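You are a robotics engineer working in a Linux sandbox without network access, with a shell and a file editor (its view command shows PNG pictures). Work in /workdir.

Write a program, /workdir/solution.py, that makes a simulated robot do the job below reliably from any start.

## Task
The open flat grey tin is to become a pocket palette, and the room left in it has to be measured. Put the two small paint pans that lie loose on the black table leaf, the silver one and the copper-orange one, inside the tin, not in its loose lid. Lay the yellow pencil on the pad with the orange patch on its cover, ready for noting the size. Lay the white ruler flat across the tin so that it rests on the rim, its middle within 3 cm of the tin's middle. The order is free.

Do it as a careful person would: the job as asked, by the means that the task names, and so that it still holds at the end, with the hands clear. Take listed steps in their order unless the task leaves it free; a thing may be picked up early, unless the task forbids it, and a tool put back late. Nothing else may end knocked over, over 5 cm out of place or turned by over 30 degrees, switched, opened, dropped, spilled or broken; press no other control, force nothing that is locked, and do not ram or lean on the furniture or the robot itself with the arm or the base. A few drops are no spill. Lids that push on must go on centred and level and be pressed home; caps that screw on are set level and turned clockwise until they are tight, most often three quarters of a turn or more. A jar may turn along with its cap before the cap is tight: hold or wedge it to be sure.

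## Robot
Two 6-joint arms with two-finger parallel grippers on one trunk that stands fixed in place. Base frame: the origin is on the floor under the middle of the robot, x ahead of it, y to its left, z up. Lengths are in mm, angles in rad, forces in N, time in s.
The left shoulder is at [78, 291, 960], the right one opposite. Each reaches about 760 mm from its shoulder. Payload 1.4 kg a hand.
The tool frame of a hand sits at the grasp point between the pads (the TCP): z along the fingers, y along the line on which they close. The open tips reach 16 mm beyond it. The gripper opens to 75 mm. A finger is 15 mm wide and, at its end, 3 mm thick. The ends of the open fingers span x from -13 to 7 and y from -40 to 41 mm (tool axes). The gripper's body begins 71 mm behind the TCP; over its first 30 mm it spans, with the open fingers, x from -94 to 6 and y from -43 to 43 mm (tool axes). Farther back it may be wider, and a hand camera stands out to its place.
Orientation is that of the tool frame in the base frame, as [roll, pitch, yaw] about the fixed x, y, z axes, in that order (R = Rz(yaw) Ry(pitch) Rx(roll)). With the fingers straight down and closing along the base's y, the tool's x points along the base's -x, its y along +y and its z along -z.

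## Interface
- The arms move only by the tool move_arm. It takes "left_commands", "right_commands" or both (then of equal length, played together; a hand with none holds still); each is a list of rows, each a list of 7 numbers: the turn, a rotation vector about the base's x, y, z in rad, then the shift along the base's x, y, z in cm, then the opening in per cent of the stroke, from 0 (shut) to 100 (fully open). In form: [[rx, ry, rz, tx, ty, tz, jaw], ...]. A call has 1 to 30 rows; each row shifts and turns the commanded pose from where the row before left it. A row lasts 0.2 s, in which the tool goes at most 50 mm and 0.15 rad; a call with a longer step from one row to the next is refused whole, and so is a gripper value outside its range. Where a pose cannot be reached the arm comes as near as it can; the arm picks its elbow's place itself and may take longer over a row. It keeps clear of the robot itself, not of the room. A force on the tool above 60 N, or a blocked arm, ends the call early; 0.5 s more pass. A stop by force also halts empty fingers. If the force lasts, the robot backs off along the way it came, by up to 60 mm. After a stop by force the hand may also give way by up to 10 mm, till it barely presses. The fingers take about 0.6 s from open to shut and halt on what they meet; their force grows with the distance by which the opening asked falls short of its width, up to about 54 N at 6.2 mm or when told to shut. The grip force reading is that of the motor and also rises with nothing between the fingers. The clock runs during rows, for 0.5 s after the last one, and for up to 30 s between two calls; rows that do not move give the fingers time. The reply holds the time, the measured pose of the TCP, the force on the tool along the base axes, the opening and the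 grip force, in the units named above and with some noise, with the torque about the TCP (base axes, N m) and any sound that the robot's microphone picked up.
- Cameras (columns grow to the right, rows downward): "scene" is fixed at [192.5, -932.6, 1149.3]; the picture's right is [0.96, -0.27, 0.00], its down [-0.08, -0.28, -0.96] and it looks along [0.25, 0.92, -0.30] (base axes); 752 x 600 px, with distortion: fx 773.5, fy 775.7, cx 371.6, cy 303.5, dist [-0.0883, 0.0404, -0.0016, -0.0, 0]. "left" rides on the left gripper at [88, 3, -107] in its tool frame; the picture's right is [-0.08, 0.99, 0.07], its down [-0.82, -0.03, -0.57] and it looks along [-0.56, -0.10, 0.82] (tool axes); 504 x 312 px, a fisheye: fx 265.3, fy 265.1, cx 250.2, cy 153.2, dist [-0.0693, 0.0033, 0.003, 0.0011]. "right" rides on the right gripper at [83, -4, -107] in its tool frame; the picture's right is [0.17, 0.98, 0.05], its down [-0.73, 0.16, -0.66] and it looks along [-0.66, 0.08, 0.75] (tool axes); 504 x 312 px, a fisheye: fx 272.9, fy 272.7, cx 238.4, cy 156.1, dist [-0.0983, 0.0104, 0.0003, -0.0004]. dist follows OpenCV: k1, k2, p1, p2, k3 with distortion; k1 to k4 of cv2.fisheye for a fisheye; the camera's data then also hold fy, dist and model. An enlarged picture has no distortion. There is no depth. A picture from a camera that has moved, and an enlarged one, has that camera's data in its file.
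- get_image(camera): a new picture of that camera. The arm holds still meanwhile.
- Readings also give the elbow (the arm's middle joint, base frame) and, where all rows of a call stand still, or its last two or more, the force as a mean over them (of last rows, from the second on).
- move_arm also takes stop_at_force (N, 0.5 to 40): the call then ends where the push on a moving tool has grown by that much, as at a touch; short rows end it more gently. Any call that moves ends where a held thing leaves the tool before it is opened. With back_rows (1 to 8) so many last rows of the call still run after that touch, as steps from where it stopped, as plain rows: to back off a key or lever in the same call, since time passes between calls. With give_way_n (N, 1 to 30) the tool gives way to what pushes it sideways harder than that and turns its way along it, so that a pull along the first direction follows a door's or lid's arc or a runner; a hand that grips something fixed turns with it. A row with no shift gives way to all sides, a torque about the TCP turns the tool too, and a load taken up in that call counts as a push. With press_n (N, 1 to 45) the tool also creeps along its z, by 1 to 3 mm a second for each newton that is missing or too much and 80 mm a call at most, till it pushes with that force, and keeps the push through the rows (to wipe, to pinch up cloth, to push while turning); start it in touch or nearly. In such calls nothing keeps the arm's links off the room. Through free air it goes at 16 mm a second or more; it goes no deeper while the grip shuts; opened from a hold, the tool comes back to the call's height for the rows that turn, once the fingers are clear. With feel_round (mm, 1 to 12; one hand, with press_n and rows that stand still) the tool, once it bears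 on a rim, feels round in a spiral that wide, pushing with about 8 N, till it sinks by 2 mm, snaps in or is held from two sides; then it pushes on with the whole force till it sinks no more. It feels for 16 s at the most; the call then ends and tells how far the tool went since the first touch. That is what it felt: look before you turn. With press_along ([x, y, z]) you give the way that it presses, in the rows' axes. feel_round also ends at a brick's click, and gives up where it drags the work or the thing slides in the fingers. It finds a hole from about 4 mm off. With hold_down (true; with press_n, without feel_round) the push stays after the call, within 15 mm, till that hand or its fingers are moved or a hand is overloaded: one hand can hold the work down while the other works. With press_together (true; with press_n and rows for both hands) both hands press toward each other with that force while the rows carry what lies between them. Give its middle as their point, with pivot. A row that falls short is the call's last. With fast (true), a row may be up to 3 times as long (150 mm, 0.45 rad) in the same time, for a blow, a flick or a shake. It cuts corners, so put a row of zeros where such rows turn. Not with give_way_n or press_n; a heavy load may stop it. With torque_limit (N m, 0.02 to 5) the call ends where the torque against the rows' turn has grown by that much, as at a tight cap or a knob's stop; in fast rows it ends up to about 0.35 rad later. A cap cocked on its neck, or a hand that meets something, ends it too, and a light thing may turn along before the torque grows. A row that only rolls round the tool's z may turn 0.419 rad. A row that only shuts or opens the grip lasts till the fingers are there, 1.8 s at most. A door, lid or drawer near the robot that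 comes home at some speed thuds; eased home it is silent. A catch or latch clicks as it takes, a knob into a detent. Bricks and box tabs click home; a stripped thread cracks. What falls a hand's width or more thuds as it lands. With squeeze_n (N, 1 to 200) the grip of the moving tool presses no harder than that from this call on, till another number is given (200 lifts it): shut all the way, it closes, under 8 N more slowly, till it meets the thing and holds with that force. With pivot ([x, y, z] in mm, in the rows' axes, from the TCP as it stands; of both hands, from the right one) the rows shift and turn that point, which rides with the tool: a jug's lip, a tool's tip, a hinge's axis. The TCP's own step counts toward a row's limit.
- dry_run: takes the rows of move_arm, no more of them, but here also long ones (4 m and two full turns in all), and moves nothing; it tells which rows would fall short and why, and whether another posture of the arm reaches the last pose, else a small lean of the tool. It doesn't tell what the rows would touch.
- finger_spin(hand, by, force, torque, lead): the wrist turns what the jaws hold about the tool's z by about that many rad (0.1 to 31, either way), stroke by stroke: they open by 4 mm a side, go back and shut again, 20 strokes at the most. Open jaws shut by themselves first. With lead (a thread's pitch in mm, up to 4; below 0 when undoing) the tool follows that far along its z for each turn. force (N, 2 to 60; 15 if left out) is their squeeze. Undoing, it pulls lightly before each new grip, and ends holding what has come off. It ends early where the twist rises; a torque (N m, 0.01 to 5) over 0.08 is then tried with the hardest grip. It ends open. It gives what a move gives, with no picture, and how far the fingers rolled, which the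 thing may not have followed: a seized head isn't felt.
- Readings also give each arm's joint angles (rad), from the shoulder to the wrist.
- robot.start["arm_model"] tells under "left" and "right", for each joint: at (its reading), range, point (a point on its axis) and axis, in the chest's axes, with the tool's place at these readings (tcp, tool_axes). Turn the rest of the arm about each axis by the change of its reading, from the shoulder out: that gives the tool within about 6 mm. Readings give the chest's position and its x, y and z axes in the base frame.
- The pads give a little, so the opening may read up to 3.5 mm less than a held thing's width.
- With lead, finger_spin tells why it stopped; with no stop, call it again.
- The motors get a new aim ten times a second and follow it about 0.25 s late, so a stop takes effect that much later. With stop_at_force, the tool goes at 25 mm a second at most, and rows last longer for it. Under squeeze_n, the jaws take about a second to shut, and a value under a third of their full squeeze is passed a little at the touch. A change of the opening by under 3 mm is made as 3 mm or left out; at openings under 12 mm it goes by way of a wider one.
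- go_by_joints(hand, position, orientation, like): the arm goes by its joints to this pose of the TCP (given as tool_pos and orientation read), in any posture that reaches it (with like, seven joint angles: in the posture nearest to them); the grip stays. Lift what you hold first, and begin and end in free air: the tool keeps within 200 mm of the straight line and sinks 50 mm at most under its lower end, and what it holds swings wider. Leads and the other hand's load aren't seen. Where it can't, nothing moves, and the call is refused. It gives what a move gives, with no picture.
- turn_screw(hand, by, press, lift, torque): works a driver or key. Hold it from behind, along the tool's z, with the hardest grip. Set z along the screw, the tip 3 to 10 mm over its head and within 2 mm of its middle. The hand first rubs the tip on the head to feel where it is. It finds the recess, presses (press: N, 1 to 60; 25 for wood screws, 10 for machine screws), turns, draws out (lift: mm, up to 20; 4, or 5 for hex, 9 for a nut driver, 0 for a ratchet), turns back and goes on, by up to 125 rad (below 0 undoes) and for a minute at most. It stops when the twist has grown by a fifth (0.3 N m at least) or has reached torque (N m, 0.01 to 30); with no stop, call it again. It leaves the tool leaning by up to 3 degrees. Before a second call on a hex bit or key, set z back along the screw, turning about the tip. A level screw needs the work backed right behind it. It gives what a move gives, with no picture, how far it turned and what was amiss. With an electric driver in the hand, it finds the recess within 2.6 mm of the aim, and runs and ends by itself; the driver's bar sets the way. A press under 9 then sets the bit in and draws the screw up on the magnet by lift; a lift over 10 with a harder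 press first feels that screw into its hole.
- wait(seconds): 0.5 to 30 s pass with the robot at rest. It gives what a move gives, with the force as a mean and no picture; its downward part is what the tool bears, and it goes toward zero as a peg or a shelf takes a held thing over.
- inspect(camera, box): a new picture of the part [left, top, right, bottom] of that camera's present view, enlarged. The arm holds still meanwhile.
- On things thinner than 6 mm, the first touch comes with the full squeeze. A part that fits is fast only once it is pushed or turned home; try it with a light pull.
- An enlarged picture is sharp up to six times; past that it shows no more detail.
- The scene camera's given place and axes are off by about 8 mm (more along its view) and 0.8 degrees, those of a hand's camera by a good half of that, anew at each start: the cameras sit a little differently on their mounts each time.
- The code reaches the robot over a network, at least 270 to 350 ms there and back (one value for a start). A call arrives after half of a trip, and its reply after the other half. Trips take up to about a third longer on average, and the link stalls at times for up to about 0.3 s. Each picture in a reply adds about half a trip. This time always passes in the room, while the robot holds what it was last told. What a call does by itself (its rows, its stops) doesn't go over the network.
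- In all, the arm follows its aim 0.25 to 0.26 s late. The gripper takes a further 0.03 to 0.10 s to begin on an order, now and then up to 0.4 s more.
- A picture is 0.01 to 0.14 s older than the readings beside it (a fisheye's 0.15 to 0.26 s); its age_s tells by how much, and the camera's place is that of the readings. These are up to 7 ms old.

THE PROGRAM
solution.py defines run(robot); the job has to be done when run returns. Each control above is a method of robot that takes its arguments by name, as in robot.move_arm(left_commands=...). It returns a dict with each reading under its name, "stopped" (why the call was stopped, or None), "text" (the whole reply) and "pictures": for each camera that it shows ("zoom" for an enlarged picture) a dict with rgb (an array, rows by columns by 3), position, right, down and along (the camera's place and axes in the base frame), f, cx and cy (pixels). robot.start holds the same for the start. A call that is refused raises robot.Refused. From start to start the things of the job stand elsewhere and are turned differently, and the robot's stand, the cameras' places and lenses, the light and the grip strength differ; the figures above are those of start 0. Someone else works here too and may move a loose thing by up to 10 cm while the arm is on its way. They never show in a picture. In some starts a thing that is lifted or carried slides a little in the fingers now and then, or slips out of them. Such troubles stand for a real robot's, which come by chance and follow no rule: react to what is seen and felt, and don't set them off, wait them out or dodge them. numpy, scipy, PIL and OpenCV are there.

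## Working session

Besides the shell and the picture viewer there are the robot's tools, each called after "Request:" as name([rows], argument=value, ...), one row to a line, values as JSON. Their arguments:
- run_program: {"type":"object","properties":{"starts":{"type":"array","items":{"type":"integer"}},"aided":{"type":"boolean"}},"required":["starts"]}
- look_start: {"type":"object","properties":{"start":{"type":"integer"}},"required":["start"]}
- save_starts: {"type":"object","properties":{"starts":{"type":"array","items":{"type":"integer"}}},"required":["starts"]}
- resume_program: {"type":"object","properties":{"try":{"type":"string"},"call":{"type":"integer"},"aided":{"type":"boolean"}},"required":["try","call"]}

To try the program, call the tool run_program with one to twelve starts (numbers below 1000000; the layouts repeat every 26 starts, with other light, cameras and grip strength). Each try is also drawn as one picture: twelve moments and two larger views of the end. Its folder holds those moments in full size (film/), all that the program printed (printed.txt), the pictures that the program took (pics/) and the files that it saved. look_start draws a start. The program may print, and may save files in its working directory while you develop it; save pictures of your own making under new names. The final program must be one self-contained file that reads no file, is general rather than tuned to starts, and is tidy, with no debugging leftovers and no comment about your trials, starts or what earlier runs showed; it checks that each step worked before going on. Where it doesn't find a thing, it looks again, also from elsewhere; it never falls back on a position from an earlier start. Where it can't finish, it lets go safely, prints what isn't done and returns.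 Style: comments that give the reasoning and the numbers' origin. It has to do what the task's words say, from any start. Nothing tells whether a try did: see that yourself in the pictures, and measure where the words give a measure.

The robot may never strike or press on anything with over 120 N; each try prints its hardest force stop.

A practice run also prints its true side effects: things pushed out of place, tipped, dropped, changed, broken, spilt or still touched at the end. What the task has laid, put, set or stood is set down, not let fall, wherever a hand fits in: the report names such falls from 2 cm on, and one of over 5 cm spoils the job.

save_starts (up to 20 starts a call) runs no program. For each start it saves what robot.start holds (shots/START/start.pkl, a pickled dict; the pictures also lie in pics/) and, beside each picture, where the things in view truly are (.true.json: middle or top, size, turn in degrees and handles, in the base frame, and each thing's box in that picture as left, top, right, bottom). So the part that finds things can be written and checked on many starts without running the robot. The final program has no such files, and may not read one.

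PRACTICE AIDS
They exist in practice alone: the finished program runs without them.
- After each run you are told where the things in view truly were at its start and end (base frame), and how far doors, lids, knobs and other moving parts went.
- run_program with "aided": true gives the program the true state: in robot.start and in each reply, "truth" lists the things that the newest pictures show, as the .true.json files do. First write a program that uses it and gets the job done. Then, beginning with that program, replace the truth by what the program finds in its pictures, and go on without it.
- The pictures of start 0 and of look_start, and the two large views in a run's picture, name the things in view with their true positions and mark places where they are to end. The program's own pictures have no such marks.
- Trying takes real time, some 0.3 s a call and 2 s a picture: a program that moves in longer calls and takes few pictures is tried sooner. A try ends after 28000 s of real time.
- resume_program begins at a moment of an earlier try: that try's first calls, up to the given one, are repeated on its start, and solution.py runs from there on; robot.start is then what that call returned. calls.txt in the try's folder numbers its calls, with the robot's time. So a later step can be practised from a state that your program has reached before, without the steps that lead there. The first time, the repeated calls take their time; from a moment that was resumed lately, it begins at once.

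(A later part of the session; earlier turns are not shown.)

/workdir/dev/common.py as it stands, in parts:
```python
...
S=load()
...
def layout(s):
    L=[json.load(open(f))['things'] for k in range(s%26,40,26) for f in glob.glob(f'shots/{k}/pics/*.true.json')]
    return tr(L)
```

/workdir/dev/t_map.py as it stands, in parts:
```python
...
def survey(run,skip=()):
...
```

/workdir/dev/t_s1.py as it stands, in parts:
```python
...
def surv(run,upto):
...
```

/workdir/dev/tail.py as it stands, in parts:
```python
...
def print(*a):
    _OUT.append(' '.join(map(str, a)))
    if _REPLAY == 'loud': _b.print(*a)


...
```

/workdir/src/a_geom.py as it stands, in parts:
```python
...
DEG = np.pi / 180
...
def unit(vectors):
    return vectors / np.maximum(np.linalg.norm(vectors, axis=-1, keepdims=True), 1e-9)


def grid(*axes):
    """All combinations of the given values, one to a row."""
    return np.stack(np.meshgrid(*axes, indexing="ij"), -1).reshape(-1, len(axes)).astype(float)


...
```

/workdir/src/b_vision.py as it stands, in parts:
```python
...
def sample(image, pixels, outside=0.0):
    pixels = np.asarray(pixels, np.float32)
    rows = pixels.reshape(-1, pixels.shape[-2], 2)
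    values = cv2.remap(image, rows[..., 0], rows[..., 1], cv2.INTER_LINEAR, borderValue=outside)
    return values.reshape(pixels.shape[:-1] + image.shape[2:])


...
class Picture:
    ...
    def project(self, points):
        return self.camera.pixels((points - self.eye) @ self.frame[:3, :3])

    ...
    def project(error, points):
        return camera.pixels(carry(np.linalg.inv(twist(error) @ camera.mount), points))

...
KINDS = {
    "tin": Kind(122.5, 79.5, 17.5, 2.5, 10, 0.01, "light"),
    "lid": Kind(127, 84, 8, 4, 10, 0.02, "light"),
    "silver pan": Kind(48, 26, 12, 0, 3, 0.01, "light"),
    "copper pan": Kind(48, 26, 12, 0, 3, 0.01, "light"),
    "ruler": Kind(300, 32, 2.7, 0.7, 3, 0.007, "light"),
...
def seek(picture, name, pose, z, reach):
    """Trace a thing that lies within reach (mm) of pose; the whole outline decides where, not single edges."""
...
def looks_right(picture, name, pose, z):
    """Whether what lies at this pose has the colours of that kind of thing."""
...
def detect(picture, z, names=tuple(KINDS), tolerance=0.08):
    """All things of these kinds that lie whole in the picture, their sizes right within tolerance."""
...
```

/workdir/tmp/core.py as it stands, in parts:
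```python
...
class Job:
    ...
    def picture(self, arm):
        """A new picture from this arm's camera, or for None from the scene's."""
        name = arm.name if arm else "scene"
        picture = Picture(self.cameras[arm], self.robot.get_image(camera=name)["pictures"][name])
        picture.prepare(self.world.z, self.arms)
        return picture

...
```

```bash
cd /workdir && cat src/d_plan.py
```

```text
# ---------------------------------------------------------------- planning

PINCH = np.array([1.5, 0, 12.5])    # the middle of the pads' lowest part, which meets things this low
CELL = 5

# turn: which way round the hand stands; offset: along the hand's heading, from the thing's middle;
# skew: what the shutting fingers turn the thing by; play: room beside the thing at each open finger.
Grip = namedtuple("Grip", "turn offset skew roll pitch play")


def span(thing, turn):
    """The thing's size between the fingers."""
    return np.where(abs(np.sin(turn)) > 0.5, thing.kind.length, thing.kind.width)


def hand_points(arm, opening):
    """Points on the fingers, on the gripper's body with its rail, and on the camera's 25 mm housing."""
    body = np.vstack([grid([6, -44, -94], [-60, 0, 60], [-68, -100]), arm.lens + grid([-14, 14], [-14, 14], [-18, 10])])
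    shut, spread = finger_corners(0), finger_corners(1) - finger_corners(0)
    return np.vstack([shut, body]) + np.multiply.outer(opening, np.vstack([spread, 0 * body]))


def shortfall(value, wanted, scale):
    return (np.maximum(wanted - value, 0) / scale) ** 2


class Planner:
    """Picks grips, places and paths by the least cost. A cost of 1 is a slight drawback, 10 a real risk."""

    def __init__(self, world, pictures):
        """Besides the mapped things, whatever hides the leaf in all pictures is taken to stand 100 mm tall.

        That is tested 18 mm up: above stains and flat clutter, and where water makes a glass visible.
        """
        self.world = world
        xs, ys = np.arange(*WORK_X, CELL), np.arange(*WORK_Y, CELL)
        cells = grid(xs, ys, [world.z + 18]).reshape(len(xs), len(ys), 3)
        free = np.zeros(cells.shape[:2], bool)
        for picture in pictures:
            busy = cv2.GaussianBlur(picture.colour.max(2), (0, 0), 0.7) > 1.8 * picture.black + 4
            leaf = picture.clear * ~ndimage.binary_closing(busy, np.ones((9, 9)), border_value=1)
            free |= ndimage.binary_opening(sample(leaf, picture.project(cells)) > 0.99, np.ones((3, 3)))
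        # The leaf begins where most of a row is free; its edge may run askew by 60 mm. Before it is only floor.
        self.near_edge = xs[np.argmax(free[:, abs(ys) < 450].mean(1) > 0.7)] + 60
        for thing in world.things.values():
            free |= thing.outside(cells) < 12
        tall = ndimage.binary_opening(~free & (cells[..., 0] > self.near_edge), np.ones((5, 5)))
        self.room = np.float32(ndimage.distance_transform_edt(~tall) - ndimage.distance_transform_edt(tall)) * CELL

    def crowding(self, points, ignoring):
        """The cost of each set of points (n x m x 3) for coming near anything."""
        height = points[..., 2] - self.world.z
        room = sample(self.room, (points[..., 1::-1] - [WORK_Y[0], WORK_X[0]]) / CELL, 100.0)
        cost = 8 * np.log1p(shortfall(np.maximum(room, height - 100).min(1), 25, 22))
        for name, thing in self.world.things.items():
            if name not in ignoring:
                gap = thing.outside(points)
                if name == "tin":    # to points that gather inside it, the tin is solid from its wall outward
                    gap = np.where(thing.outside(points[:, :4].mean(1, keepdims=True)) < 0, -gap - 3, gap)
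                above = height - thing.pose[5] - thing.kind.height
                cost += shortfall(np.maximum(gap, 1.5 * above).min(1), 11, 3)
        return cost

    def grip_stances(self, thing, grips):
        """Ruler and pencil are taken with the fingertips on what they lie on, pans with them 2.5 mm up."""
        turn, offset, skew, roll, pitch, play = np.transpose(grips)
        heading = wrap(thing.pose[2] + turn + skew)
        axes = tool_frame(np.c_[np.zeros((len(turn), 3)), heading, roll, pitch])
        spot = carry(pose_frame(thing.pose, self.world.z), np.c_[np.cos(turn), np.sin(turn), 0 * turn] * offset[:, None])
        lowest = carry(axes, finger_corners(0))[..., 2].min(1) - (span(thing, turn) / 2 + play) * abs(np.sin(roll))
        place = spot[:, :2] - carry(axes, [PINCH])[:, 0, :2]
        return np.c_[place, spot[:, 2] - lowest + 2.5 * (thing.name in PANS), heading, roll, pitch]

    def grips(self, arm, thing, dragging):
        """All grips that the arm reaches, with their stances and costs.

        Leaning gains reach, but past 42 degrees of pitch the camera would meet the table. The ruler
        allows no roll: both fingers must get below its top. Held far off its middle it droops.
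        """
        pitches = np.array([0, 8, 15, 21, 26, 30, 34, 38, 42]) * DEG
        if thing.name in PANS:
            options = [np.arange(4) * np.pi / 2, [0, -5, -10], [0, -0.25, 0.25], [0, -0.1, 0.1], pitches, [9, 5]]
            scales = [6, 0.15, 0.08]
        elif thing.name == "pencil":
            options = [[0, np.pi], [20, 0, -15, -30, -45], np.arange(-3, 4) * 0.22, np.arange(-2, 3) * 0.1, pitches, [9]]
            scales = [18, 0.25, 0.07]
        else:
            options = [[0, np.pi], np.arange(45, -140 if dragging else -65, -15), [0], [0], pitches, [9, 5]]
            scales = [60 if dragging else 20, 1, 1]
        grips = grid(*options)
        grips = grips[abs(grips[:, 1]) < span(thing, grips[:, 0] + np.pi / 2) / 2 - 7]
        stances = self.grip_stances(thing, grips)
        strain = self.strain(arm, stances)
        grips, stances, strain = (values[np.isfinite(strain)] for values in (grips, stances, strain))
        if not len(grips):
            return []
        turn, pitch, play = grips[:, [0, 4, 5]].T
        costs = (strain + np.sum((grips[:, 1:4] / scales) ** 2, 1) + (pitch / (24 * DEG)) ** 2 + (pitch / (33 * DEG)) ** 6 + 0.7 * abs(np.sin(turn))
                 + (9 - play) / 2 + self.crowding(carry(tool_frame(stances), hand_points(arm, span(thing, turn) + 2 * play)),
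                                                  self.beneath(thing.name, thing.pose)))
        return [(cost, arm, Grip(*grip), stance) for cost, grip, stance in zip(costs, grips, stances)]

    @staticmethod
    def strain(arm, stances):
        """The cost of coming near a joint's end, at the stance or 25 mm above it; infinite beyond."""
        slack = np.minimum(arm.slack(stances), arm.slack(raised(stances, 25)))
        return np.where(slack < 0, np.inf, shortfall(slack, 0.25, 0.15))

    def beneath(self, name, pose):
        """The thing's own name and those of the things that lie under its middle or in the tin below it."""
        things = self.world.things
        names = [other for other, thing in things.items()
                 if thing.pose[5] + thing.kind.height < pose[5] + 3 and thing.outside(pose) < 0]
        return [name, *names, *(PANS if "tin" in names else ())]

    def goals(self, thing):
        """Rows of x, y, heading and height where the thing would do its job, and their costs."""
        target = self.world.things[TARGET[thing.name]]
        if thing.name in PANS:
            own = grid(np.arange(-39, 40, 6), np.arange(-18, 19, 6), np.arange(0, 360, 15) * DEG)
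            corners = carry(shift(own[:, 0], own[:, 1]) @ spin("z", own[:, 2]), thing.footprint())[..., :2]
            fits = (abs(corners) < target.half_sizes() - 6).all((1, 2))
            own, corners = own[fits], corners[fits]
            # The first pan keeps to one half of the tin, so that the other is free for the second.
            first = not any(self.world.done(name) for name in PANS if name != thing.name)
            costs = first * shortfall((corners[..., 0] * np.sign(own[:, :1])).min(1), 8, 5)
        elif thing.name == "pencil":
            own = grid(np.arange(-30, 31, 10), np.arange(-20, 21, 10), np.arange(0, 360, 15) * DEG)
            costs = np.sum((own[:, :2] / [16, 12]) ** 2, 1) + 2 * np.sin(own[:, 2]) ** 4
        else:
            own = grid(np.arange(-12, 13, 6), np.arange(-12, 13, 6), np.arange(0, 360, 10) * DEG)
            costs = np.sum((own[:, :2] / 7) ** 2, 1) + 2 * np.cos(own[:, 2]) ** 2
        place = carry(pose_frame(target.pose, 0), own * [1, 1, 0] + [0, 0, SEAT[thing.name]])
        return np.c_[place[:, :2], own[:, 2] + target.pose[2], place[:, 2]], costs

    def stopovers(self, thing):
        """Spots on the bare leaf, near the robot and the target, from which to take a thing up anew."""
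        goals = grid(self.near_edge + np.arange(0, 250, 25), np.arange(-400, 401, 25), np.arange(0, 360, 30) * DEG, [0])
        costs = (np.linalg.norm(goals[:, :2] - self.world.things[TARGET[thing.name]].pose[:2], axis=1) / 100
                 + shortfall(-goals[:, 0], -450, 70) + shortfall(-abs(goals[:, 1]), -50, 150))
        return goals, costs

    def best_place(self, arm, thing, held, opening, leans, goals, costs):
        """The cheapest (cost, stance, goal) to set down a thing whose frame in the tool's axes is held.

        leans are the rolls and pitches to choose from; a thing that meets its seat tilted drops level.
        """
        leaning = tool_frame(np.c_[np.zeros((len(leans), 4)), leans])
        hanging = leaning @ held
        underside = carry(hanging, thing.footprint())[..., 2]
        lowest = np.minimum(underside.min(1), carry(leaning, finger_corners(opening))[..., 2].min(1))
        lean, goal = grid(np.arange(len(leans)), np.arange(len(goals))).astype(int).T
        heading = wrap(goals[goal, 2] - np.arctan2(hanging[lean, 1, 0], hanging[lean, 0, 0]))
        place = goals[goal, :2] - (spin("z", heading) @ hanging[lean])[:, :2, 3]
        stances = np.c_[place, self.world.z + goals[goal, 3] - lowest[lean], heading, leans[lean]]
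        total = (costs[goal] + self.strain(arm, stances) + ((underside.max(1) - lowest)[lean] / 4) ** 2
                 + (heading / 2) ** 2)
        kept = np.argsort(total)[:min(np.isfinite(total).sum(), 1500)]
        if not len(kept):
            return np.inf, None, None
        tools, ignoring = tool_frame(stances[kept]), self.beneath(thing.name, np.r_[goals[goal[kept[0]], :3], 1, 1, goals[0, 3]])
        total = (total[kept] + self.crowding(carry(tools @ held, thing.footprint()), ignoring)
                 + self.crowding(carry(tools, hand_points(arm, opening + 6)), ignoring))
        best = kept[total.argmin()]
        return total.min(), stances[best], goals[goal[best]]

    def best_grip(self, arms, thing, stopover):
        """The (cost, arm, grip) that is cheapest with the best place that it allows; cheap grips are tried first."""
        goals, costs = self.stopovers(thing) if stopover else self.goals(thing)
        options = sorted((o for arm in arms for o in self.grips(arm, thing, stopover)), key=lambda o: o[0])
        best = (np.inf, None, None)
        for cost, arm, grip, stance in options:
            if cost + costs.min() >= best[0]:
                break
            # Shutting turns the thing about the pinch until it lies along the fingers.
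            squared = self.grip_stances(thing, [grip._replace(skew=0)])[0]
            held = np.linalg.inv(tool_frame(squared)) @ pose_frame(thing.pose, self.world.z)
            cost += self.best_place(arm, thing, held, span(thing, grip.turn), stance[None, 4:], goals, costs)[0]
            best = min(best, (cost, arm, grip), key=lambda option: option[0])
        return best

    def best_path(self, arm, thing, held, begin, end):
        """A low curve from begin to end, bowed and turning early or late as far as that keeps the load clear."""
        options = grid(np.arange(-300, 151, 75), np.arange(-150, 151, 75), [0, 60, 240], [0, -1, 1])
        change = arm.unwound(end) - arm.unwound(begin)
        bows = np.c_[options[:, :3], options[:, 3] * change[3] / 2, np.zeros((len(options), 2))]
        t = np.linspace(0, 1, 21)[:, None]
        paths = arm.unwound(begin) + t * change + 2 * t * (1 - t) * bows[:, None]
        points = np.vstack([hand_points(arm, arm.opening), carry(held, thing.footprint())])
        crowding = self.crowding(carry(tool_frame(paths.reshape(-1, 6)), points), [thing.name]).reshape(len(paths), -1)
        costs = (3 * crowding.mean(1) + crowding.max(1) + shortfall(arm.slack(paths), 0, 0.05).mean(1)
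                 + np.sum((options / [200, 200, 60, 3]) ** 2, 1))
        return paths[costs.argmin()]
```

```bash
cd /workdir && cat src/e_job.py
```

```text
# ---------------------------------------------------------------- moving

TRAVEL = 145    # the empty TCP's height on its way: the fingertips pass 35 mm over a water glass
CARRY = 32      # a load's underside on its way: 14 mm over the tin's rim, and no deep fall if it slips
PARKED = (300, 400, 990, 0, 0, 0)
# Friction holds each joint back from its aim by at least this much, whichever way it last moved.
LAG = np.array([2.5, 9, 6.5, 3.5, 4, 4]) / 1000


def debug(*args):
    pass


class Setback(Exception):
    """A step did not work out; the job goes on from a fresh look."""


class Mover:
    """Takes the hands to stances in the map."""

    def __init__(self, robot, arms, world):
        self.robot, self.arms, self.world = robot, arms, world
        self.jaws = {arm: arm.opening for arm in arms}
        self.ways = {arm: np.zeros(6) for arm in arms}    # the way each joint last moved, from -1 to 1

    def send(self, steps, **options):
        """Play rows of turn (rad) and shift (mm) for each arm, split to fit the limits of a row and of a call."""
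        sizes = [np.linalg.norm(rows.reshape(-1, 2, 3), axis=2) / [0.145, 49] for rows in steps.values()]
        parts = np.max(sizes, axis=(0, 2)).astype(int) + 1
        commands = {}
        for arm, rows in steps.items():
            rows = np.repeat(rows / parts[:, None], parts, axis=0) / [1, 1, 1, 10, 10, 10]
            jaw = float(min(100 * self.jaws[arm] / STROKE, 100))
            commands[arm.name + "_commands"] = [row + [jaw] for row in rows.tolist()]
        for first in range(0, parts.sum(), 30):
            reply = self.robot.move_arm(**{key: rows[first:first + 30] for key, rows in commands.items()}, **options)
            for arm in self.arms:
                arm.read(reply)
            if reply["stopped"]:
                raise Setback(f"a move was stopped ({reply['stopped']})")

    def follow(self, paths, pace=24):
        """Go through each arm's stances with a soft start and stop, at a mean of pace mm a row.

        The steps count from where the arm is read to be, so a repeat makes up for what was missed.
        """
        paths = {arm: np.array([arm.unwound(s) for s in (arm.stance(), *path)]) for arm, path in paths.items()}
        # A radian counts as 310 mm, as in the limits of a row.
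        marks = {arm: np.r_[0, np.linalg.norm(np.diff(path, axis=0) * [1, 1, 1, 310, 310, 310], axis=1).cumsum()]
                 for arm, path in paths.items()}
        length = max(mark[-1] for mark in marks.values())
        t = np.linspace(0, 1, int(min(length / pace, max(27, length / 28))) + 3)
        t = np.r_[t * t * (3 - 2 * t), 1]
        steps = {}
        for arm, path in paths.items():
            joints = arm.joints_for(np.transpose([np.interp(t * marks[arm][-1], marks[arm], part) for part in path.T]))
            ways = [self.ways[arm]]
            for change in np.diff(joints, axis=0):    # where a joint turns back, its aim leaps across the lag
                ways.append(np.clip(ways[-1] + change / 0.002, -1, 1))
            self.ways[arm] = ways[-1]
            aims = arm.tool(joints + LAG * ways, np.zeros(20))
            steps[arm] = np.c_[turn_between(aims[:-1], aims[1:]), np.diff(aims[:, :3, 3], axis=0)]
        self.send(steps)

    def nudge(self, arm, stance, pace=5):
        """A short move that lets the pitch give by 2 degrees: a stretched arm would else swing its elbow for it."""
        trials = stance + grid(*[[0]] * 5, np.linspace(-2, 2, 41) * DEG)
        self.follow({arm: [trials[np.linalg.norm(arm.joints_for(trials) - arm.joints, axis=1).argmin()]]}, pace)

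    def settle(self, arm, stance, pace=8):
        """Go to the stance and correct until within 1.2 mm sideways, 2 mm in height and 0.9 degrees."""
        self.follow({arm: [stance]}, pace)
        for _ in range(5):
            miss = (arm.unwound(stance) - arm.unwound(arm.stance())) * [1, 1, 0.6, 80, 80, 0]
            debug("  settle", miss)
            if abs(miss).max() < 1.2:
                break
            self.nudge(arm, stance)

    def touch_down(self, arm, stance):
        """Sink to the stance and on, until the hand stops following; return how far above the stance that is.

        The arm yields 1.7 mm a newton, so the last step of 2.5 mm presses with under 2 N.
        """
        self.follow({arm: [np.r_[stance[:5], arm.stance()[5]]]}, 4)
        for _ in range(8):
            height = arm.stance()[2]
            self.nudge(arm, raised(arm.stance(), -2.5))
            debug("  touch", (arm.unwound(arm.stance()) - arm.unwound(stance)) * [1, 1, 1, 57, 57, 57], arm.stance()[2] - height)
            if arm.stance()[2] > height - 0.7:
                break
        return arm.stance()[2] - stance[2]

    def set_jaws(self, arm, opening):
        self.jaws[arm] = opening
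        self.send({arm: np.zeros((2, 6))}, squeeze_n=30)

    def aloft(self, arm, stance):
        return arm.within_reach(raised(stance, max(self.world.z + TRAVEL - stance[2], 0)))

    def travel(self, arm, stance):
        """Up, across and down to the stance, with an empty hand and the other one out of the way."""
        for other in self.arms:
            if other is not arm:
                self.park(other)
        self.follow({arm: [self.aloft(arm, arm.stance()), self.aloft(arm, stance), stance]})

    def park(self, arm):
        if np.linalg.norm((arm.stance() - arm.own(PARKED))[:3]) > 40:
            self.follow({arm: [self.aloft(arm, arm.stance()), arm.own(PARKED)]})


# ---------------------------------------------------------------- the job

# Stances of the left hand; the right one mirrors them. None is lower than the hands may start.
FACING_WALL = (400, 300, 1060, 0, 0, 1.1)
VIEWS = [(330, 140, 990, 0, 0, 0), (440, 170, 945, 0.9, 0.03, 0.03), (460, 180, 945, -0.15, 0, 0.5),
         (430, 330, 950, -0.2, 0, 0.1), (460, 360, 945, -1.3, -0.05, 0)]

Load = namedtuple("Load", "arm thing held width origin")    # held: the thing's frame in the tool's axes


class Job:
    def __init__(self, robot):
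        self.robot = robot
        self.arms = [Arm(name, robot.start) for name in ("left", "right")]
        self.cameras = {arm: Camera(robot.start["pictures"][arm.name if arm else "scene"], arm)
                        for arm in (*self.arms, None)}
        for arm in self.arms:
            arm.lens = self.cameras[arm].mount[:3, 3]
        self.world = Map(780)
        self.mover = Mover(robot, self.arms, self.world)
        self.planner = None
        self.load = None
        self.last_seen = {}

    # ------------------------------------------------------------ looking

    def picture(self, arm):
        """A new picture from this arm's camera, or for None from the scene's."""
        name = arm.name if arm else "scene"
        picture = Picture(self.cameras[arm], self.robot.get_image(camera=name)["pictures"][name])
        picture.prepare(self.world.z, self.arms)
        return picture

    def survey(self):
        fingers = {arm: [] for arm in self.arms}
        for opening in (STROKE, 26):
            self.mover.jaws = dict.fromkeys(self.arms, opening)
            self.mover.follow({arm: [arm.own(FACING_WALL)] for arm in self.arms})
            self.mover.send({arm: np.zeros((2, 6)) for arm in self.arms})
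            for arm in self.arms:
                fingers[arm].append(self.picture(arm))
        for arm in self.arms:
            if not seat_camera(self.cameras[arm], fingers[arm]):
                print("NOT SEATED", arm.name)
        pictures = [self.picture(None)]
        self.mover.jaws = dict.fromkeys(self.arms, 0)
        for view in VIEWS:
            self.mover.follow({arm: [arm.own(view)] for arm in self.arms})
            pictures += [self.picture(arm) for arm in self.arms]
        self.world.build(pictures)
        self.planner = Planner(self.world, pictures)
        debug("map", self)

    def look(self, arm, *wanted):
        """Refine the map by a new picture. Wanted things that it doesn't show are taken off the map."""
        picture = self.picture(arm)
        if self.load:
            picture.hide(carry(self.load.arm.true_tool() @ self.load.held, self.load.thing.body(3)))
        found = self.world.update(picture, wanted)
        debug("look", self, arm, wanted, found, picture)
        missing = [name for name in wanted if name not in found]
        for name in missing:
            self.last_seen[name] = self.world.things.pop(name).pose
        if missing:
            raise Setback(f"the {' and the '.join(missing)} did not show where expected")
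        return picture

    def lookouts(self, place):
        """Arms and stances whose cameras have the place well ahead of the fingers, from different sides."""
        for arm in sorted(self.arms, key=lambda arm: np.linalg.norm(arm.foot[:2] - place)):
            for turn in (0, 0.8, -0.8):
                heading = np.arctan2(*(place - arm.foot[:2])[::-1]) - turn * arm.side
                spot = place - 100 * np.array([np.cos(heading), np.sin(heading)])
                yield arm, arm.within_reach(np.r_[max(spot[0], 270), spot[1], self.world.z + TRAVEL, heading, 0, 0.25])

    def find(self, name):
        """Search for a thing that is not on the map: round where it was last seen, then all over the leaf."""
        places = [self.last_seen[name][:2]] if name in self.last_seen else []
        for place in places + list(grid([560], [100, -200, 330])):
            for arm, stance in itertools.islice(self.lookouts(place), 6 if places and place is places[0] else 2):
                self.mover.travel(arm, stance)
                if self.world.rediscover(self.look(arm), name):
                    debug("found", name, self.world.things[name].pose)
                    return
        raise Setback(f"the {name} is nowhere to be seen")

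    # ------------------------------------------------------------ handling

    def pick(self, arm, name, grip):
        def aim(above):
            return raised(self.planner.grip_stances(self.world.things[name], [grip])[0], above)

        width = float(span(self.world.things[name], grip.turn))
        self.mover.jaws[arm] = width + 2 * grip.play
        self.mover.travel(arm, arm.within_reach(aim(50)))
        self.look(arm, name)
        self.mover.settle(arm, aim(20))
        self.look(arm, name)
        if name in PANS:
            self.mover.settle(arm, np.r_[aim(0)[:5], arm.stance()[5]], 4)
        else:
            self.mover.touch_down(arm, aim(0))
        self.mover.set_jaws(arm, 0)
        debug("gripped", arm.opening)
        if not -4.5 < arm.opening - width < 3:
            self.mover.set_jaws(arm, max(width + 2 * grip.play, arm.opening + 6))
            raise Setback(f"the fingers missed the {name}")
        # Shutting has centred the thing and turned it square to the fingers.
        thing, stance, tool = self.world.things.pop(name), arm.stance(), arm.true_tool()
        pinch = shift(*carry(tool, [PINCH])[0])
        squaring = pinch @ spin("z", wrap(stance[3] - thing.pose[2] - grip.turn)) @ np.linalg.inv(pinch)
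        held = np.linalg.inv(tool) @ squaring @ pose_frame(thing.pose, self.world.z)
        held[1, 3] = 0
        self.load = Load(arm, thing, held, arm.opening, stance)
        self.mover.follow({arm: [raised(stance, CARRY - thing.pose[5])]}, 5)

    def put(self, arm, stopover):
        def plan(leans, pull):
            goals, costs = self.planner.stopovers(thing) if stopover else self.planner.goals(thing)
            here = arm.true_tool() @ self.load.held
            away = np.c_[goals[:, :2] - here[:2, 3], 60 * wrap(goals[:, 2] - np.arctan2(here[1, 0], here[0, 0]))]
            costs = costs + pull * np.linalg.norm(away, axis=1)
            cost, stance, goal = self.planner.best_place(arm, thing, self.load.held, arm.opening, leans, goals, costs)
            debug("place", cost, stance)
            if stance is None:
                raise Setback(f"no place for the {thing.name} is within reach")
            return stance, goal

        thing = self.load.thing
        targets = [] if stopover else [TARGET[thing.name]]
        self.look(arm)
        leans = arm.stance()[4:] + grid([0], np.arange(-6, 7, 1.5) * DEG)
        stance, goal = plan(leans[leans[:, 1] < 43 * DEG], 0)
        path = self.planner.best_path(arm, thing, self.load.held, arm.stance(), raised(stance, CARRY - goal[3]))
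        self.mover.follow({arm: path}, 12)
        self.look(arm, *targets)
        stance, goal = plan(stance[None, 4:], 0.04)
        self.mover.settle(arm, raised(stance, CARRY - goal[3] - 6))
        above = self.mover.touch_down(arm, stance)
        debug("set down", above, arm.opening)
        self.look(arm, *targets)
        self.let_go(goal[3])
        self.look(arm, *targets, thing.name)

    def let_go(self, seat):
        """Open just enough, rise clear, and enter the load in the map where the hand has left it."""
        arm, thing, held = self.load[:3]
        place = arm.true_tool() @ held
        pose = np.r_[place[:2, 3], np.arctan2(place[1, 0], place[0, 0]), thing.pose[3:5], seat, 0, 0]
        self.load, self.world.things[thing.name] = None, Thing(thing.name, pose)
        self.mover.set_jaws(arm, arm.opening + (9 if thing.name in PANS else 14))
        self.mover.follow({arm: [raised(arm.stance(), 25), arm.within_reach(raised(arm.stance(), 55))]}, 7)

    def transfer(self, name):
        for stopover in (False, True):
            cost, arm, grip = self.planner.best_grip(self.arms, self.world.things[name], stopover)
            if arm:
                debug("plan", name, cost, arm.name, np.array(grip) * [57.3, 1, 57.3, 57.3, 57.3, 1], stopover)
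                self.pick(arm, name, grip)
                self.put(arm, stopover)
                return
        raise Setback(f"the {name} is out of reach")

    def unload(self):
        """After a setback, put a load back where it was taken from, or note that it is gone."""
        arm, thing, held, width, origin = self.load
        if arm.opening < width - 4:
            self.last_seen[thing.name] = np.r_[(arm.true_tool() @ held)[:2, 3], thing.pose[2:]]
            self.load = None
            return
        above = raised(origin, CARRY - thing.pose[5])
        self.mover.follow({arm: [raised(arm.stance(), above[2] - arm.stance()[2]), above]}, 10)
        self.mover.touch_down(arm, origin)
        self.let_go(thing.pose[5])

    def work(self):
        self.survey()
        for name in TARGET:
            for _ in range(3):
                try:
                    if self.load:
                        self.unload()
                    for needed in (TARGET[name], name):
                        if needed not in self.world.things:
                            self.find(needed)
                    if not self.world.done(name):
                        self.transfer(name)
                    if self.world.done(name):
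                        break
                except Setback as setback:
                    print("SETBACK", setback)
                    if "nowhere" in str(setback):
                        break
        for arm in self.arms:
            self.mover.park(arm)
        print("NOT DONE", [name for name in TARGET if not self.world.done(name)])


def run(robot):
    Job(robot).work()
```

```bash
cd /workdir && for f in dev/common.py dev/ed.py dev/replay.py dev/mklooks.py dev/lk.py dev/t_s1.py dev/t_map.py dev/t_det.py dev/t_l1.py dev/t_plan.py; do echo "## $f"; cat $f; done; ls runs tmp | head -100
```

```text
## dev/common.py
import sys,glob,pickle,json,types,time
sys.path.insert(0,'dev');sys.path.insert(0,'tmp')
import numpy as np,cv2
from mont import mont
from v0 import truth
def load():
    src=''.join(open(f).read() for f in sorted(glob.glob('src/[a-y]_*.py')));open('tmp/core.py','w').write(src)
    import core;return core
S=load()
NM={'grey flat tin':('tin',90),'grey flat tin lid':('lid',90),'hot pressed pocket pad':('pad',0),'metallic copper paint pan':('copper pan',90),'metallic silver paint pan':('silver pan',90),'pencil drawing block':('plain block',0),'white ruler':('ruler',0),'pencil':('pencil',0),'water glass':('glass',0),'sponge':('sponge',0),'eraser':('eraser',0)}
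def tr(lists):
    T,z=truth(lists);return {NM[k][0]:v+[0,0,np.radians(NM[k][1])] for k,v in T.items() if k in NM},z
def layout(s):
    L=[json.load(open(f))['things'] for k in range(s%26,40,26) for f in glob.glob(f'shots/{k}/pics/*.true.json')]
    return tr(L)
## dev/ed.py
def sub(f,a,b):
    import glob
    f=glob.glob(f'/workdir/src/{f}_*.py')[0] if len(f)==1 else f
    s=open(f).read(); assert s.count(a)==1,(f,a,s.count(a)); open(f,'w').write(s.replace(a,b))
## dev/replay.py
import sys,glob,pickle,types,cv2,numpy as np
class End(BaseException):pass
class Fake:
    class Refused(Exception):pass
    def __init__(s,run):
        s.start,s.log=pickle.load(open(run+'/log.pkl','rb'));s.i=0
        pics=iter(f for f in sorted(glob.glob(run+'/pics/*.png'),key=lambda f:int(f.split('/')[-1].split('_')[0])) if '/000_' not in f)
        for n,kw,r in s.log:
            if not isinstance(r,str):
                for k,v in r['pictures'].items():
                    f=next(pics);assert k in f.split('/')[-1];v['rgb']=cv2.imread(f)[...,::-1].copy();v['file']=f
    def __getattr__(s,name):
        def call(**kw):
            if s.i>=len(s.log):raise End('log ended')
            n,k,r=s.log[s.i];s.i+=1
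            if n!=name or set(k)!=set(kw) or k.get('camera')!=kw.get('camera'):raise End(f'diverged at {s.i}: {name} vs {n}')
            if isinstance(r,str):raise s.Refused(r)
            return r
        return call
def replay(run,src=None,loud=False):
    m=types.ModuleType('sol');exec(compile(open(src or run+'/solution.py').read(),src or run+'/solution.py','exec'),m.__dict__);m._REPLAY='loud' if loud else True
    f=Fake(run)
    try:m.run(f)
    except End as e:print(run,e)
    return m,f
if __name__=='__main__':
    replay(sys.argv[1],sys.argv[2] if len(sys.argv)>2 else None,True)
## dev/mklooks.py
# plain-data dump of every look of the given runs
import sys;sys.path.insert(0,'dev')
from replay import *
for run in sys.argv[1:]:
    m,f=replay(run);out=[]
    for n,wanted,seen,p,poses,z,fr,load,tool in m._LOOKS:
        d=list(f.log[n-1][2]['pictures'].values())[0]
        out.append(dict(run=run,n=n,wanted=wanted,seen=seen,data=d,poses=poses,z=z,frame=fr,load=load and (load[0].name,load[0].pose,load[1]),tool=tool,opening=getattr(p,'opening',0),clear=p.clear>0.99,black=p.black,truth=f.log[n-1][2].get('truth')))
    pickle.dump(out,open('tmp/looks_%s.pkl'%run.split('/')[-1],'wb'))
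## dev/lk.py
from common import *
np.set_printoptions(precision=1,suppress=True,linewidth=200)
def looks(pat='*'):
    for f in sorted(glob.glob(f'tmp/looks_{pat}.pkl')):
        yield from pickle.load(open(f,'rb'))
def pic(l):
    c=S.Camera(l['data']);p=S.Picture(c,l['data']);p.frame=l['frame'];p.eye=p.frame[:3,3]
    if l['tool'] is not None:
        a=types.SimpleNamespace(opening=l['opening']);c.arm=a;c.mount=np.linalg.inv(l['tool'])@l['frame'];p.prepare(l['z'],[a])
    else:p.prepare(l['z'],[])
    return p
def draw(p,k=2,gamma=.6):
    return cv2.resize(((p.rgb/255)**gamma*255).astype(np.uint8)[...,::-1],None,fx=k,fy=k,interpolation=cv2.INTER_CUBIC)
def dots(im,px,col,k=2,r=1):
    for q in px:cv2.circle(im,(int((q[0]+.5)*k),int((q[1]+.5)*k)),r,col,-1)
def crop(im,c,w,h,k=2):
    im=np.pad(im,((600,600),(600,600),(0,0)));x,y=(np.clip(c,0,750)*k).astype(int)+600;return im[y-h//2:y+h//2,x-w//2:x+w//2].copy()
## dev/t_s1.py
from lk import *
from replay import Fake
def surv(run,upto):
    f=Fake(run);st=f.start
    arms={h:S.Arm(h,st) for h in('left','right')};cams={c:S.Camera(st['pictures'][c],arms.get(c)) for c in st['pictures']}
    F={'left':[],'right':[]};P=[];M=S.Map(780)
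    for n,kw,r in f.log:
        if n=='move_arm':
            for a in arms.values():a.read(r)
            continue
        c=kw['camera'];p=S.Picture(cams[c],r['pictures'][c])
        if c in F and len(F[c])<2:
            F[c].append(p)
            if len(F[c])==2: assert S.seat_camera(cams[c],F[c])
            continue
        p.prepare(780,arms.values());P.append(p)
        if len(P)==upto:break
    M.build(P);return M,P
if __name__=='__main__':
    M,P=surv(sys.argv[1],int(sys.argv[2]));print(list(M.things));n=sys.argv[3]
    T,z=layout(int(sys.argv[1].split('start')[1]));pose=np.r_[T[n]+np.r_[M.things['pad'].pose[:2]-T['pad'][:2],0],1,1,0,0,0];ims=[]
    for p in P:
        t=S.seek(p,n,pose,M.z,9);im=draw(p,3,1)
        if t:
            dots(im,t.edges,(0,255,0),3);k=S.KINDS[n]
            v=S.sample(p.channels['light'],p.project(S.lay(S.grid(np.linspace(-.44,.44,15)*k.length,np.linspace(-.42,.42,11)*k.width,[k.height]),t.pose,M.z)))
            print('%.2f %.2f'%(t.support,t.share),S.looks_right(p,n,t.pose,M.z),np.percentile(v,[15,85]),round(p.black),len(S.detect(p,M.z,[n])))
        else:print(None)
        ims.append(crop(im,p.project(np.array([[*pose[:2],M.z]]))[0],360,300,3))
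    mont(ims,'tmp/h.png',4,.9)
## dev/t_map.py
from common import *
def survey(run,skip=()):
    st,L=pickle.load(open(f'{run}/log.pkl','rb'))
    T,z=tr([st['truth']]+[l[2]['truth'] for l in L if l[0]!='move'])
    arms={h:S.Arm(h,st) for h in('left','right')};cams={c:S.Camera(st['pictures'][c],arms.get(c)) for c in st['pictures']}
    F={'left':[],'right':[]};P=[];M=S.Map(780)
    for l in L:
        if l[0]=='move':continue
        for a in arms.values():a.read(l[3])
        p=S.Picture(cams[l[1]],l[2]['pictures'][l[1]])
        if l[0]=='finger':
            F[l[1]].append(p)
            if len(F[l[1]])==2: assert S.seat_camera(cams[l[1]],F[l[1]])
            continue
        p.prepare(780,arms.values());P.append(p)
    M.build(P)
    return T,z,arms,cams,M,P
if __name__=='__main__':
  for run in sorted(glob.glob('runs/005_*')):
    t0=time.time();T,z,arms,cams,M,P=survey(run)
    E={n:np.r_[t.pose[:2]-T[n][:2],np.degrees(S.wrap(t.pose[2]-T[n][2],np.pi))] for n,t in M.things.items() if n in T}
    N=[n for n in S.NEEDED if n in E and n!='pencil'];A=np.vstack([[[1,0,-T[n][1]],[0,1,T[n][0]-500]] for n in N]);x=np.linalg.lstsq(A,np.concatenate([E[n][:2] for n in N]),rcond=None)[0]
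    print(run[-2:],'dz%.1f'%(M.z-z),x[:2].round(),' '.join('%s %.1f/%d'%(n[:3],np.linalg.norm(E[n][:2]-np.array([[1,0,-T[n][1]],[0,1,T[n][0]-500]])@x),sum(t is M.things[n] for t,_ in M.sightings)) for n in E),[n for n in S.KINDS if n not in M.things],M.things['ruler'].pose[3:].round(3)*100,M.things['pad'].pose[3:].round(3)*100,round(time.time()-t0))
    pickle.dump((T,z,arms,cams,M,P),open(f'tmp/sv{run[-2:]}.pkl','wb'))
## dev/t_det.py
from common import *
st_={}
for run in sorted(glob.glob('runs/005_*')):
    st,L=pickle.load(open(f'{run}/log.pkl','rb'))
    T,z=tr([st['truth']]+[l[2]['truth'] for l in L if l[0]!='move'])
    arms={h:S.Arm(h,st) for h in('left','right')};cams={c:S.Camera(st['pictures'][c],arms.get(c)) for c in st['pictures']}
    F={'left':[],'right':[]};cnt={k:0 for k in S.KINDS};bad=[];t0=time.time()
    for l in L:
        if l[0]=='move':continue
        for a in arms.values():a.read(l[3])
        p=S.Picture(cams[l[1]],l[2]['pictures'][l[1]]['rgb'])
        if l[0]=='finger':
            F[l[1]].append(p)
            if len(F[l[1]])==2: assert S.seat_camera(cams[l[1]],F[l[1]])
            continue
        p.prepare(780,arms.values())
        for t in S.detect(p,780,tolerance=.2):
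            e=np.linalg.norm(t.pose[:2]-T[t.name][:2]) if t.name in T else -1
            st_.setdefault((t.name,e>90),[]).append([*S.appearance(p,t.name,t.pose,780),t.support,t.share,*t.pose[3:],e])
            if e>90: bad.append((l[1],t.name,t.pose[:2].round().tolist()))
            else: cnt[t.name]+=1
    print(run[-2:],list(cnt.values()),bad,round(time.time()-t0,1))
print(list(cnt),arms['left'].limits.T,arms['left'].links,arms['left'].hand)
for k,v in sorted(st_.items()): print(k,len(v),'\n',np.percentile(v,[0,50,100],axis=0))
## dev/t_l1.py
from lk import *
ims=[];good=[]
for l in looks(sys.argv[1] if len(sys.argv)>1 else '*'):
    w=l['wanted']
    if w:
        p=pic(l);p.clear=l['clear'].astype(np.float32);pose=l['poses'][w].copy();z=l['z']
        if w!='pencil':pose[3:5]=1
        t0=time.time();t=S.seek(p,w,pose,z,18);dt=time.time()-t0
        if t and t.support>.88: good.append('%s %.2f'%(w[:3],t.support));continue
        im=draw(p)
        pts,_=S.outline(w,S.carry(np.linalg.inv(S.pose_frame(pose,z)),[p.eye])[0],True);dots(im,p.project(S.lay(pts,pose,z)),(0,0,255))
        if t:dots(im,t.edges,(0,255,0))
        print(l['run'][-2:],l['n'],w,round(p.black),t and ('%.2f %.2f'%(t.support,t.share),(t.pose-pose)[:5]*[1,1,57,100,100]))
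        ims.append(crop(im,p.project(np.array([[*pose[:2],z]]))[0],520,330))
print(good,dt)
mont(ims,'tmp/h.png',3,1)
## dev/t_plan.py
from common import *
from scipy import ndimage
def fake(s,rng=None):
    T,z=layout(s);st=pickle.load(open(f'shots/{s}/start.pkl','rb'))
    arms=[S.Arm(h,st) for h in('left','right')]
    for a in arms:a.lens=S.Camera(st['pictures'][a.name],a).mount[:3,3]
    M=S.Map(z)
    for n in S.KINDS:
        if n in T:M.things[n]=S.Thing(n,np.r_[T[n],1,1,0,0,0])
    P=S.Planner(M,[]);P.near_edge=min(T[n][0] for n in S.PANS)-10
    xs,ys=np.arange(*S.WORK_X,5),np.arange(*S.WORK_Y,5);c=S.grid(xs,ys).reshape(len(xs),len(ys),2)
    tall=c[...,0]>950
    for n,r in(('glass',40),('sponge',42)):
        if n in T:tall|=np.linalg.norm(c-T[n][:2],axis=2)<r
    P.room=np.float32(ndimage.distance_transform_edt(~tall)-ndimage.distance_transform_edt(tall))*5
    return T,z,arms,M,P
def plan(s,T,z,arms,M,P):
    out=[]
    for n in S.TARGET:
        th=M.things[n];t0=time.time()
        for stop in(False,True):
            c,a,g=P.best_grip(arms,th,stop)
            if a:break
        if not a: out.append(n+' NONE');continue
        sq=P.grip_stances(th,[g._replace(skew=0)])[0];held=np.linalg.inv(S.tool_frame(sq))@S.pose_frame(th.pose,z)
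        pc,stance,goal=P.best_place(a,th,held,S.span(th,g.turn),sq[None,4:],*(P.stopovers(th) if stop else P.goals(th)))
        M.things[n]=S.Thing(n,np.r_[goal[:3],1,1,goal[3],0,0])
        out.append('%s%s %s %.1f+%.1f w%d o%d s%d r%d p%d h%d>%d %.0fs'%(n[:3],'*'*stop,a.name[0],c-pc,pc,S.span(th,g.turn),g.offset,*np.degrees(g[2:5]).round(),np.degrees(sq[3]+g.skew),np.degrees(stance[3]),time.time()-t0))
    print(s,' | '.join(out),flush=True)
if __name__=='__main__':
    for s in map(int,sys.argv[1:]):plan(s,*fake(s))
runs:
003_start0
004_start0
004_start12
004_start3
005_start52
005_start54
005_start55
005_start57
005_start58
005_start62
005_start66
005_start68
005_start72
005_start73
005_start74
005_start75
006_start0
007_start1
007_start10
007_start14
007_start2
007_start3
007_start4
007_start6
007_start9
008_start3

tmp:
core.py
f.py
h.png
looks_007_start10.pkl
looks_007_start14.pkl
looks_007_start2.pkl
looks_007_start3.pkl
looks_007_start4.pkl
looks_007_start6.pkl
looks_007_start9.pkl
mont.py
p1.txt
p2.txt
scene0.png
scene12.png
scene18.png
scene24.png
scene6.png
sum.py
sv52.pkl
sv54.pkl
sv55.pkl
sv57.pkl
sv58.pkl
sv62.pkl
sv66.pkl
sv68.pkl
sv72.pkl
sv73.pkl
sv74.pkl
sv75.pkl
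```

View /workdir/tmp/h.png

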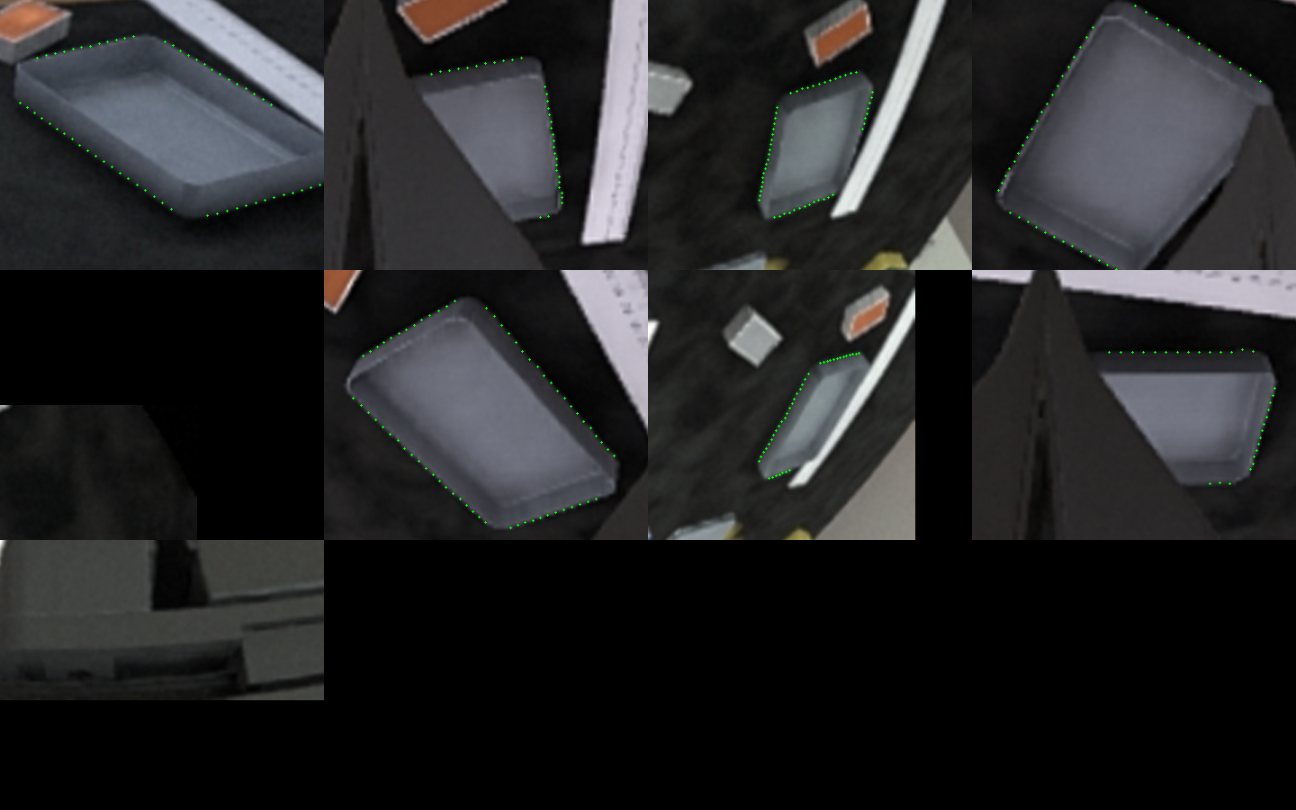

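```bash
cd /workdir && ls runs/006_start0 runs/007_start1; cat tmp/mont.py
```

```text
runs/006_start0:
calls.txt
film
film.png
pics
printed.txt
solution.py

runs/007_start1:
calls.txt
film
film.png
log.pkl
pics
printed.txt
solution.py
import cv2,numpy as np,sys
def mont(files,out,cols,scale=1):
    ims=[cv2.imread(f) if isinstance(f,str) else f for f in files]
    ims=[cv2.resize(i,None,fx=scale,fy=scale,interpolation=cv2.INTER_AREA if scale<1 else cv2.INTER_CUBIC) for i in ims]
    h=max(i.shape[0] for i in ims);w=max(i.shape[1] for i in ims)
    rows=(len(ims)+cols-1)//cols
    M=np.zeros((rows*h,cols*w,3),np.uint8)
    for k,i in enumerate(ims): M[k//cols*h:k//cols*h+i.shape[0],k%cols*w:k%cols*w+i.shape[1]]=i
    cv2.imwrite(out,M)
if __name__=='__main__':
    for a in range(0,26,6):
        mont([f'shots/{s}/pics/000_scene.png' for s in range(a,a+6)],f'tmp/scene{a}.png',3,0.85)
```

```bash
cd /workdir && cat >> src/b_vision.py <<'EOF'
def scan(picture, name, z, xs, ys):
    """Things of this kind in the area xs by ys, even if they touch others or are partly hidden.

    The edges are cast on the table as arrows from light to dark. Their flow out of a rectangle is
    the sum of their divergence within it, so a box filter scores all places for one heading.
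    """
    kind = KINDS[name]
    middle, size = np.mean([xs, ys], 1), int(np.hypot(np.ptp(xs), np.ptp(ys)) / 4) * 2 + 1
    cells = (grid(range(size), range(size)).reshape(size, size, 2)[..., ::-1] - size // 2) * 2 + middle
    inside = np.all(abs(cells - middle) < np.ptp([xs, ys], axis=1) / 2, 2)
    flow = 0
    for height, facing in ((kind.height, -1), (kind.hem, 1)):
        pixels = picture.project(np.dstack([cells, np.full((size, size), z + height)]))
        level = np.log(sample(picture.channels[kind.channel], pixels) + 40)
        arrows = -np.dstack(np.gradient(cv2.GaussianBlur(level, (0, 0), 0.6))[::-1])
        shows = (facing * np.sum(arrows * (picture.eye[:2] - cells), 2) > 0) & (sample(picture.clear, pixels) > 0.99)
        arrows = unit(arrows) * (np.tanh(np.sum(arrows ** 2, 2) / 0.07 ** 2) * shows * inside)[..., None]
        flow += np.float32(np.gradient(arrows[..., 0], axis=1) + np.gradient(arrows[..., 1], axis=0))
    seeds = []
    for heading in np.arange(0, np.pi, 5 / kind.length):
        turn = cv2.getRotationMatrix2D((size // 2, size // 2), heading / DEG, 1)
        score = cv2.blur(cv2.warpAffine(flow, turn, (size, size)), (round(kind.length / 2), round(kind.width / 2)))
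        for _ in range(2):
            _, best, _, spot = cv2.minMaxLoc(score)
            place = (cv2.invertAffineTransform(turn) @ [*spot, 1] - size // 2) * 2 + middle
            seeds.append((best, np.r_[place, heading, 1, 1, 0, 0, 0]))
            cv2.circle(score, spot, 12, 0, -1)
    tried, found = [], []
    for best, pose in sorted(seeds, key=lambda seed: -seed[0]):
        if len(tried) < 6 and all(np.linalg.norm((pose - other)[:3] * [1, 1, 40]) > 15 for other in tried):
            tried.append(pose)
            seen = seek(picture, name, pose, z, 3)
            if seen and seen.support > 0.8 and seen.share > 0.55 and looks_right(picture, name, seen.pose, z):
                found.append(seen)
    return found


EOF
cat > dev/t_scan.py <<'EOF'
from lk import *
from t_s1 import surv
import t_map
sets=[('s1',)+surv('runs/007_start1',9)]
for r in sorted(glob.glob('runs/005_*'))[:int(sys.argv[1])]:
    T,z,arms,cams,M,P=t_map.survey(r);sets.append((r[-2:],M,P))
for tag,M,P in sets:
    T,z=layout(1 if tag=='s1' else int(tag));off=M.things['pad'].pose[:2]-T['pad'][:2];out=[]
    for n in S.NEEDED:
        t0=time.time();ok=0;bad=[];d=0
        for i,p in enumerate(P):
            F=S.scan(p,n,M.z,S.WORK_X,S.WORK_Y);e=[np.linalg.norm(t.pose[:2]-off-T[n][:2]) for t in F]
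            ok+=any(x<25 for x in e);d+=len(S.detect(p,M.z,[n]))
            bad+=['%d:%s %.2f %.2f'%(i,min(T,key=lambda k:np.linalg.norm(t.pose[:2]-off-T[k][:2]))[:5],t.support,t.share) for t,x in zip(F,e) if x>=25]
        out.append('%s %d/%d %s %.0fs'%(n[:3],ok,d,bad[:5],time.time()-t0))
    print(tag,*out,sep=' | ',flush=True)
EOF
python dev/t_scan.py 3
```

```text
s1 | sil 5/5 ['1:tin 1.00 0.79', '1:coppe 1.00 0.79', '1:tin 1.00 0.79', '1:coppe 1.00 0.79', '3:coppe 1.00 0.79'] 3s | cop 6/5 [] 3s | tin 5/0 [] 4s | rul 4/4 ['2:ruler 0.86 0.77'] 6s | pad 5/5 [] 5s | pen 6/5 ['2:penci 0.83 0.83', '8:penci 0.85 0.85'] 4s
52 | sil 5/5 ['3:ruler 1.00 0.76', '3:ruler 0.96 0.71', '3:ruler 0.95 0.59', '3:ruler 1.00 0.62', '3:ruler 1.00 0.59'] 4s | cop 5/3 [] 4s | tin 5/2 [] 5s | rul 2/2 [] 7s | pad 4/3 [] 6s | pen 7/6 ['5:penci 0.83 0.83', '8:penci 1.00 1.00'] 5s
54 | sil 6/5 ['1:coppe 1.00 0.65', '1:coppe 1.00 0.65', '1:coppe 1.00 0.65', '3:pad 0.88 0.62', '4:penci 0.93 0.76'] 4s | cop 5/4 ['5:pad 1.00 0.71', '8:penci 0.91 0.62'] 4s | tin 3/1 ['0:ruler 0.86 0.65', '4:pad 1.00 0.68'] 4s | rul 3/1 ['7:ruler 0.81 0.73'] 6s | pad 5/2 [] 5s | pen 3/3 [] 4s
55 | sil 6/6 ['0:ruler 1.00 0.79', '0:ruler 1.00 0.79', '0:ruler 0.85 0.68', '0:ruler 1.00 0.79', '2:ruler 0.92 0.71'] 4s | cop 4/4 ['7:ruler 0.87 0.76'] 4s | tin 5/2 [] 4s | rul 5/4 ['2:ruler 1.00 0.68', '6:ruler 0.82 0.74'] 7s | pad 2/2 [] 5s | pen 3/2 [] 4s
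```

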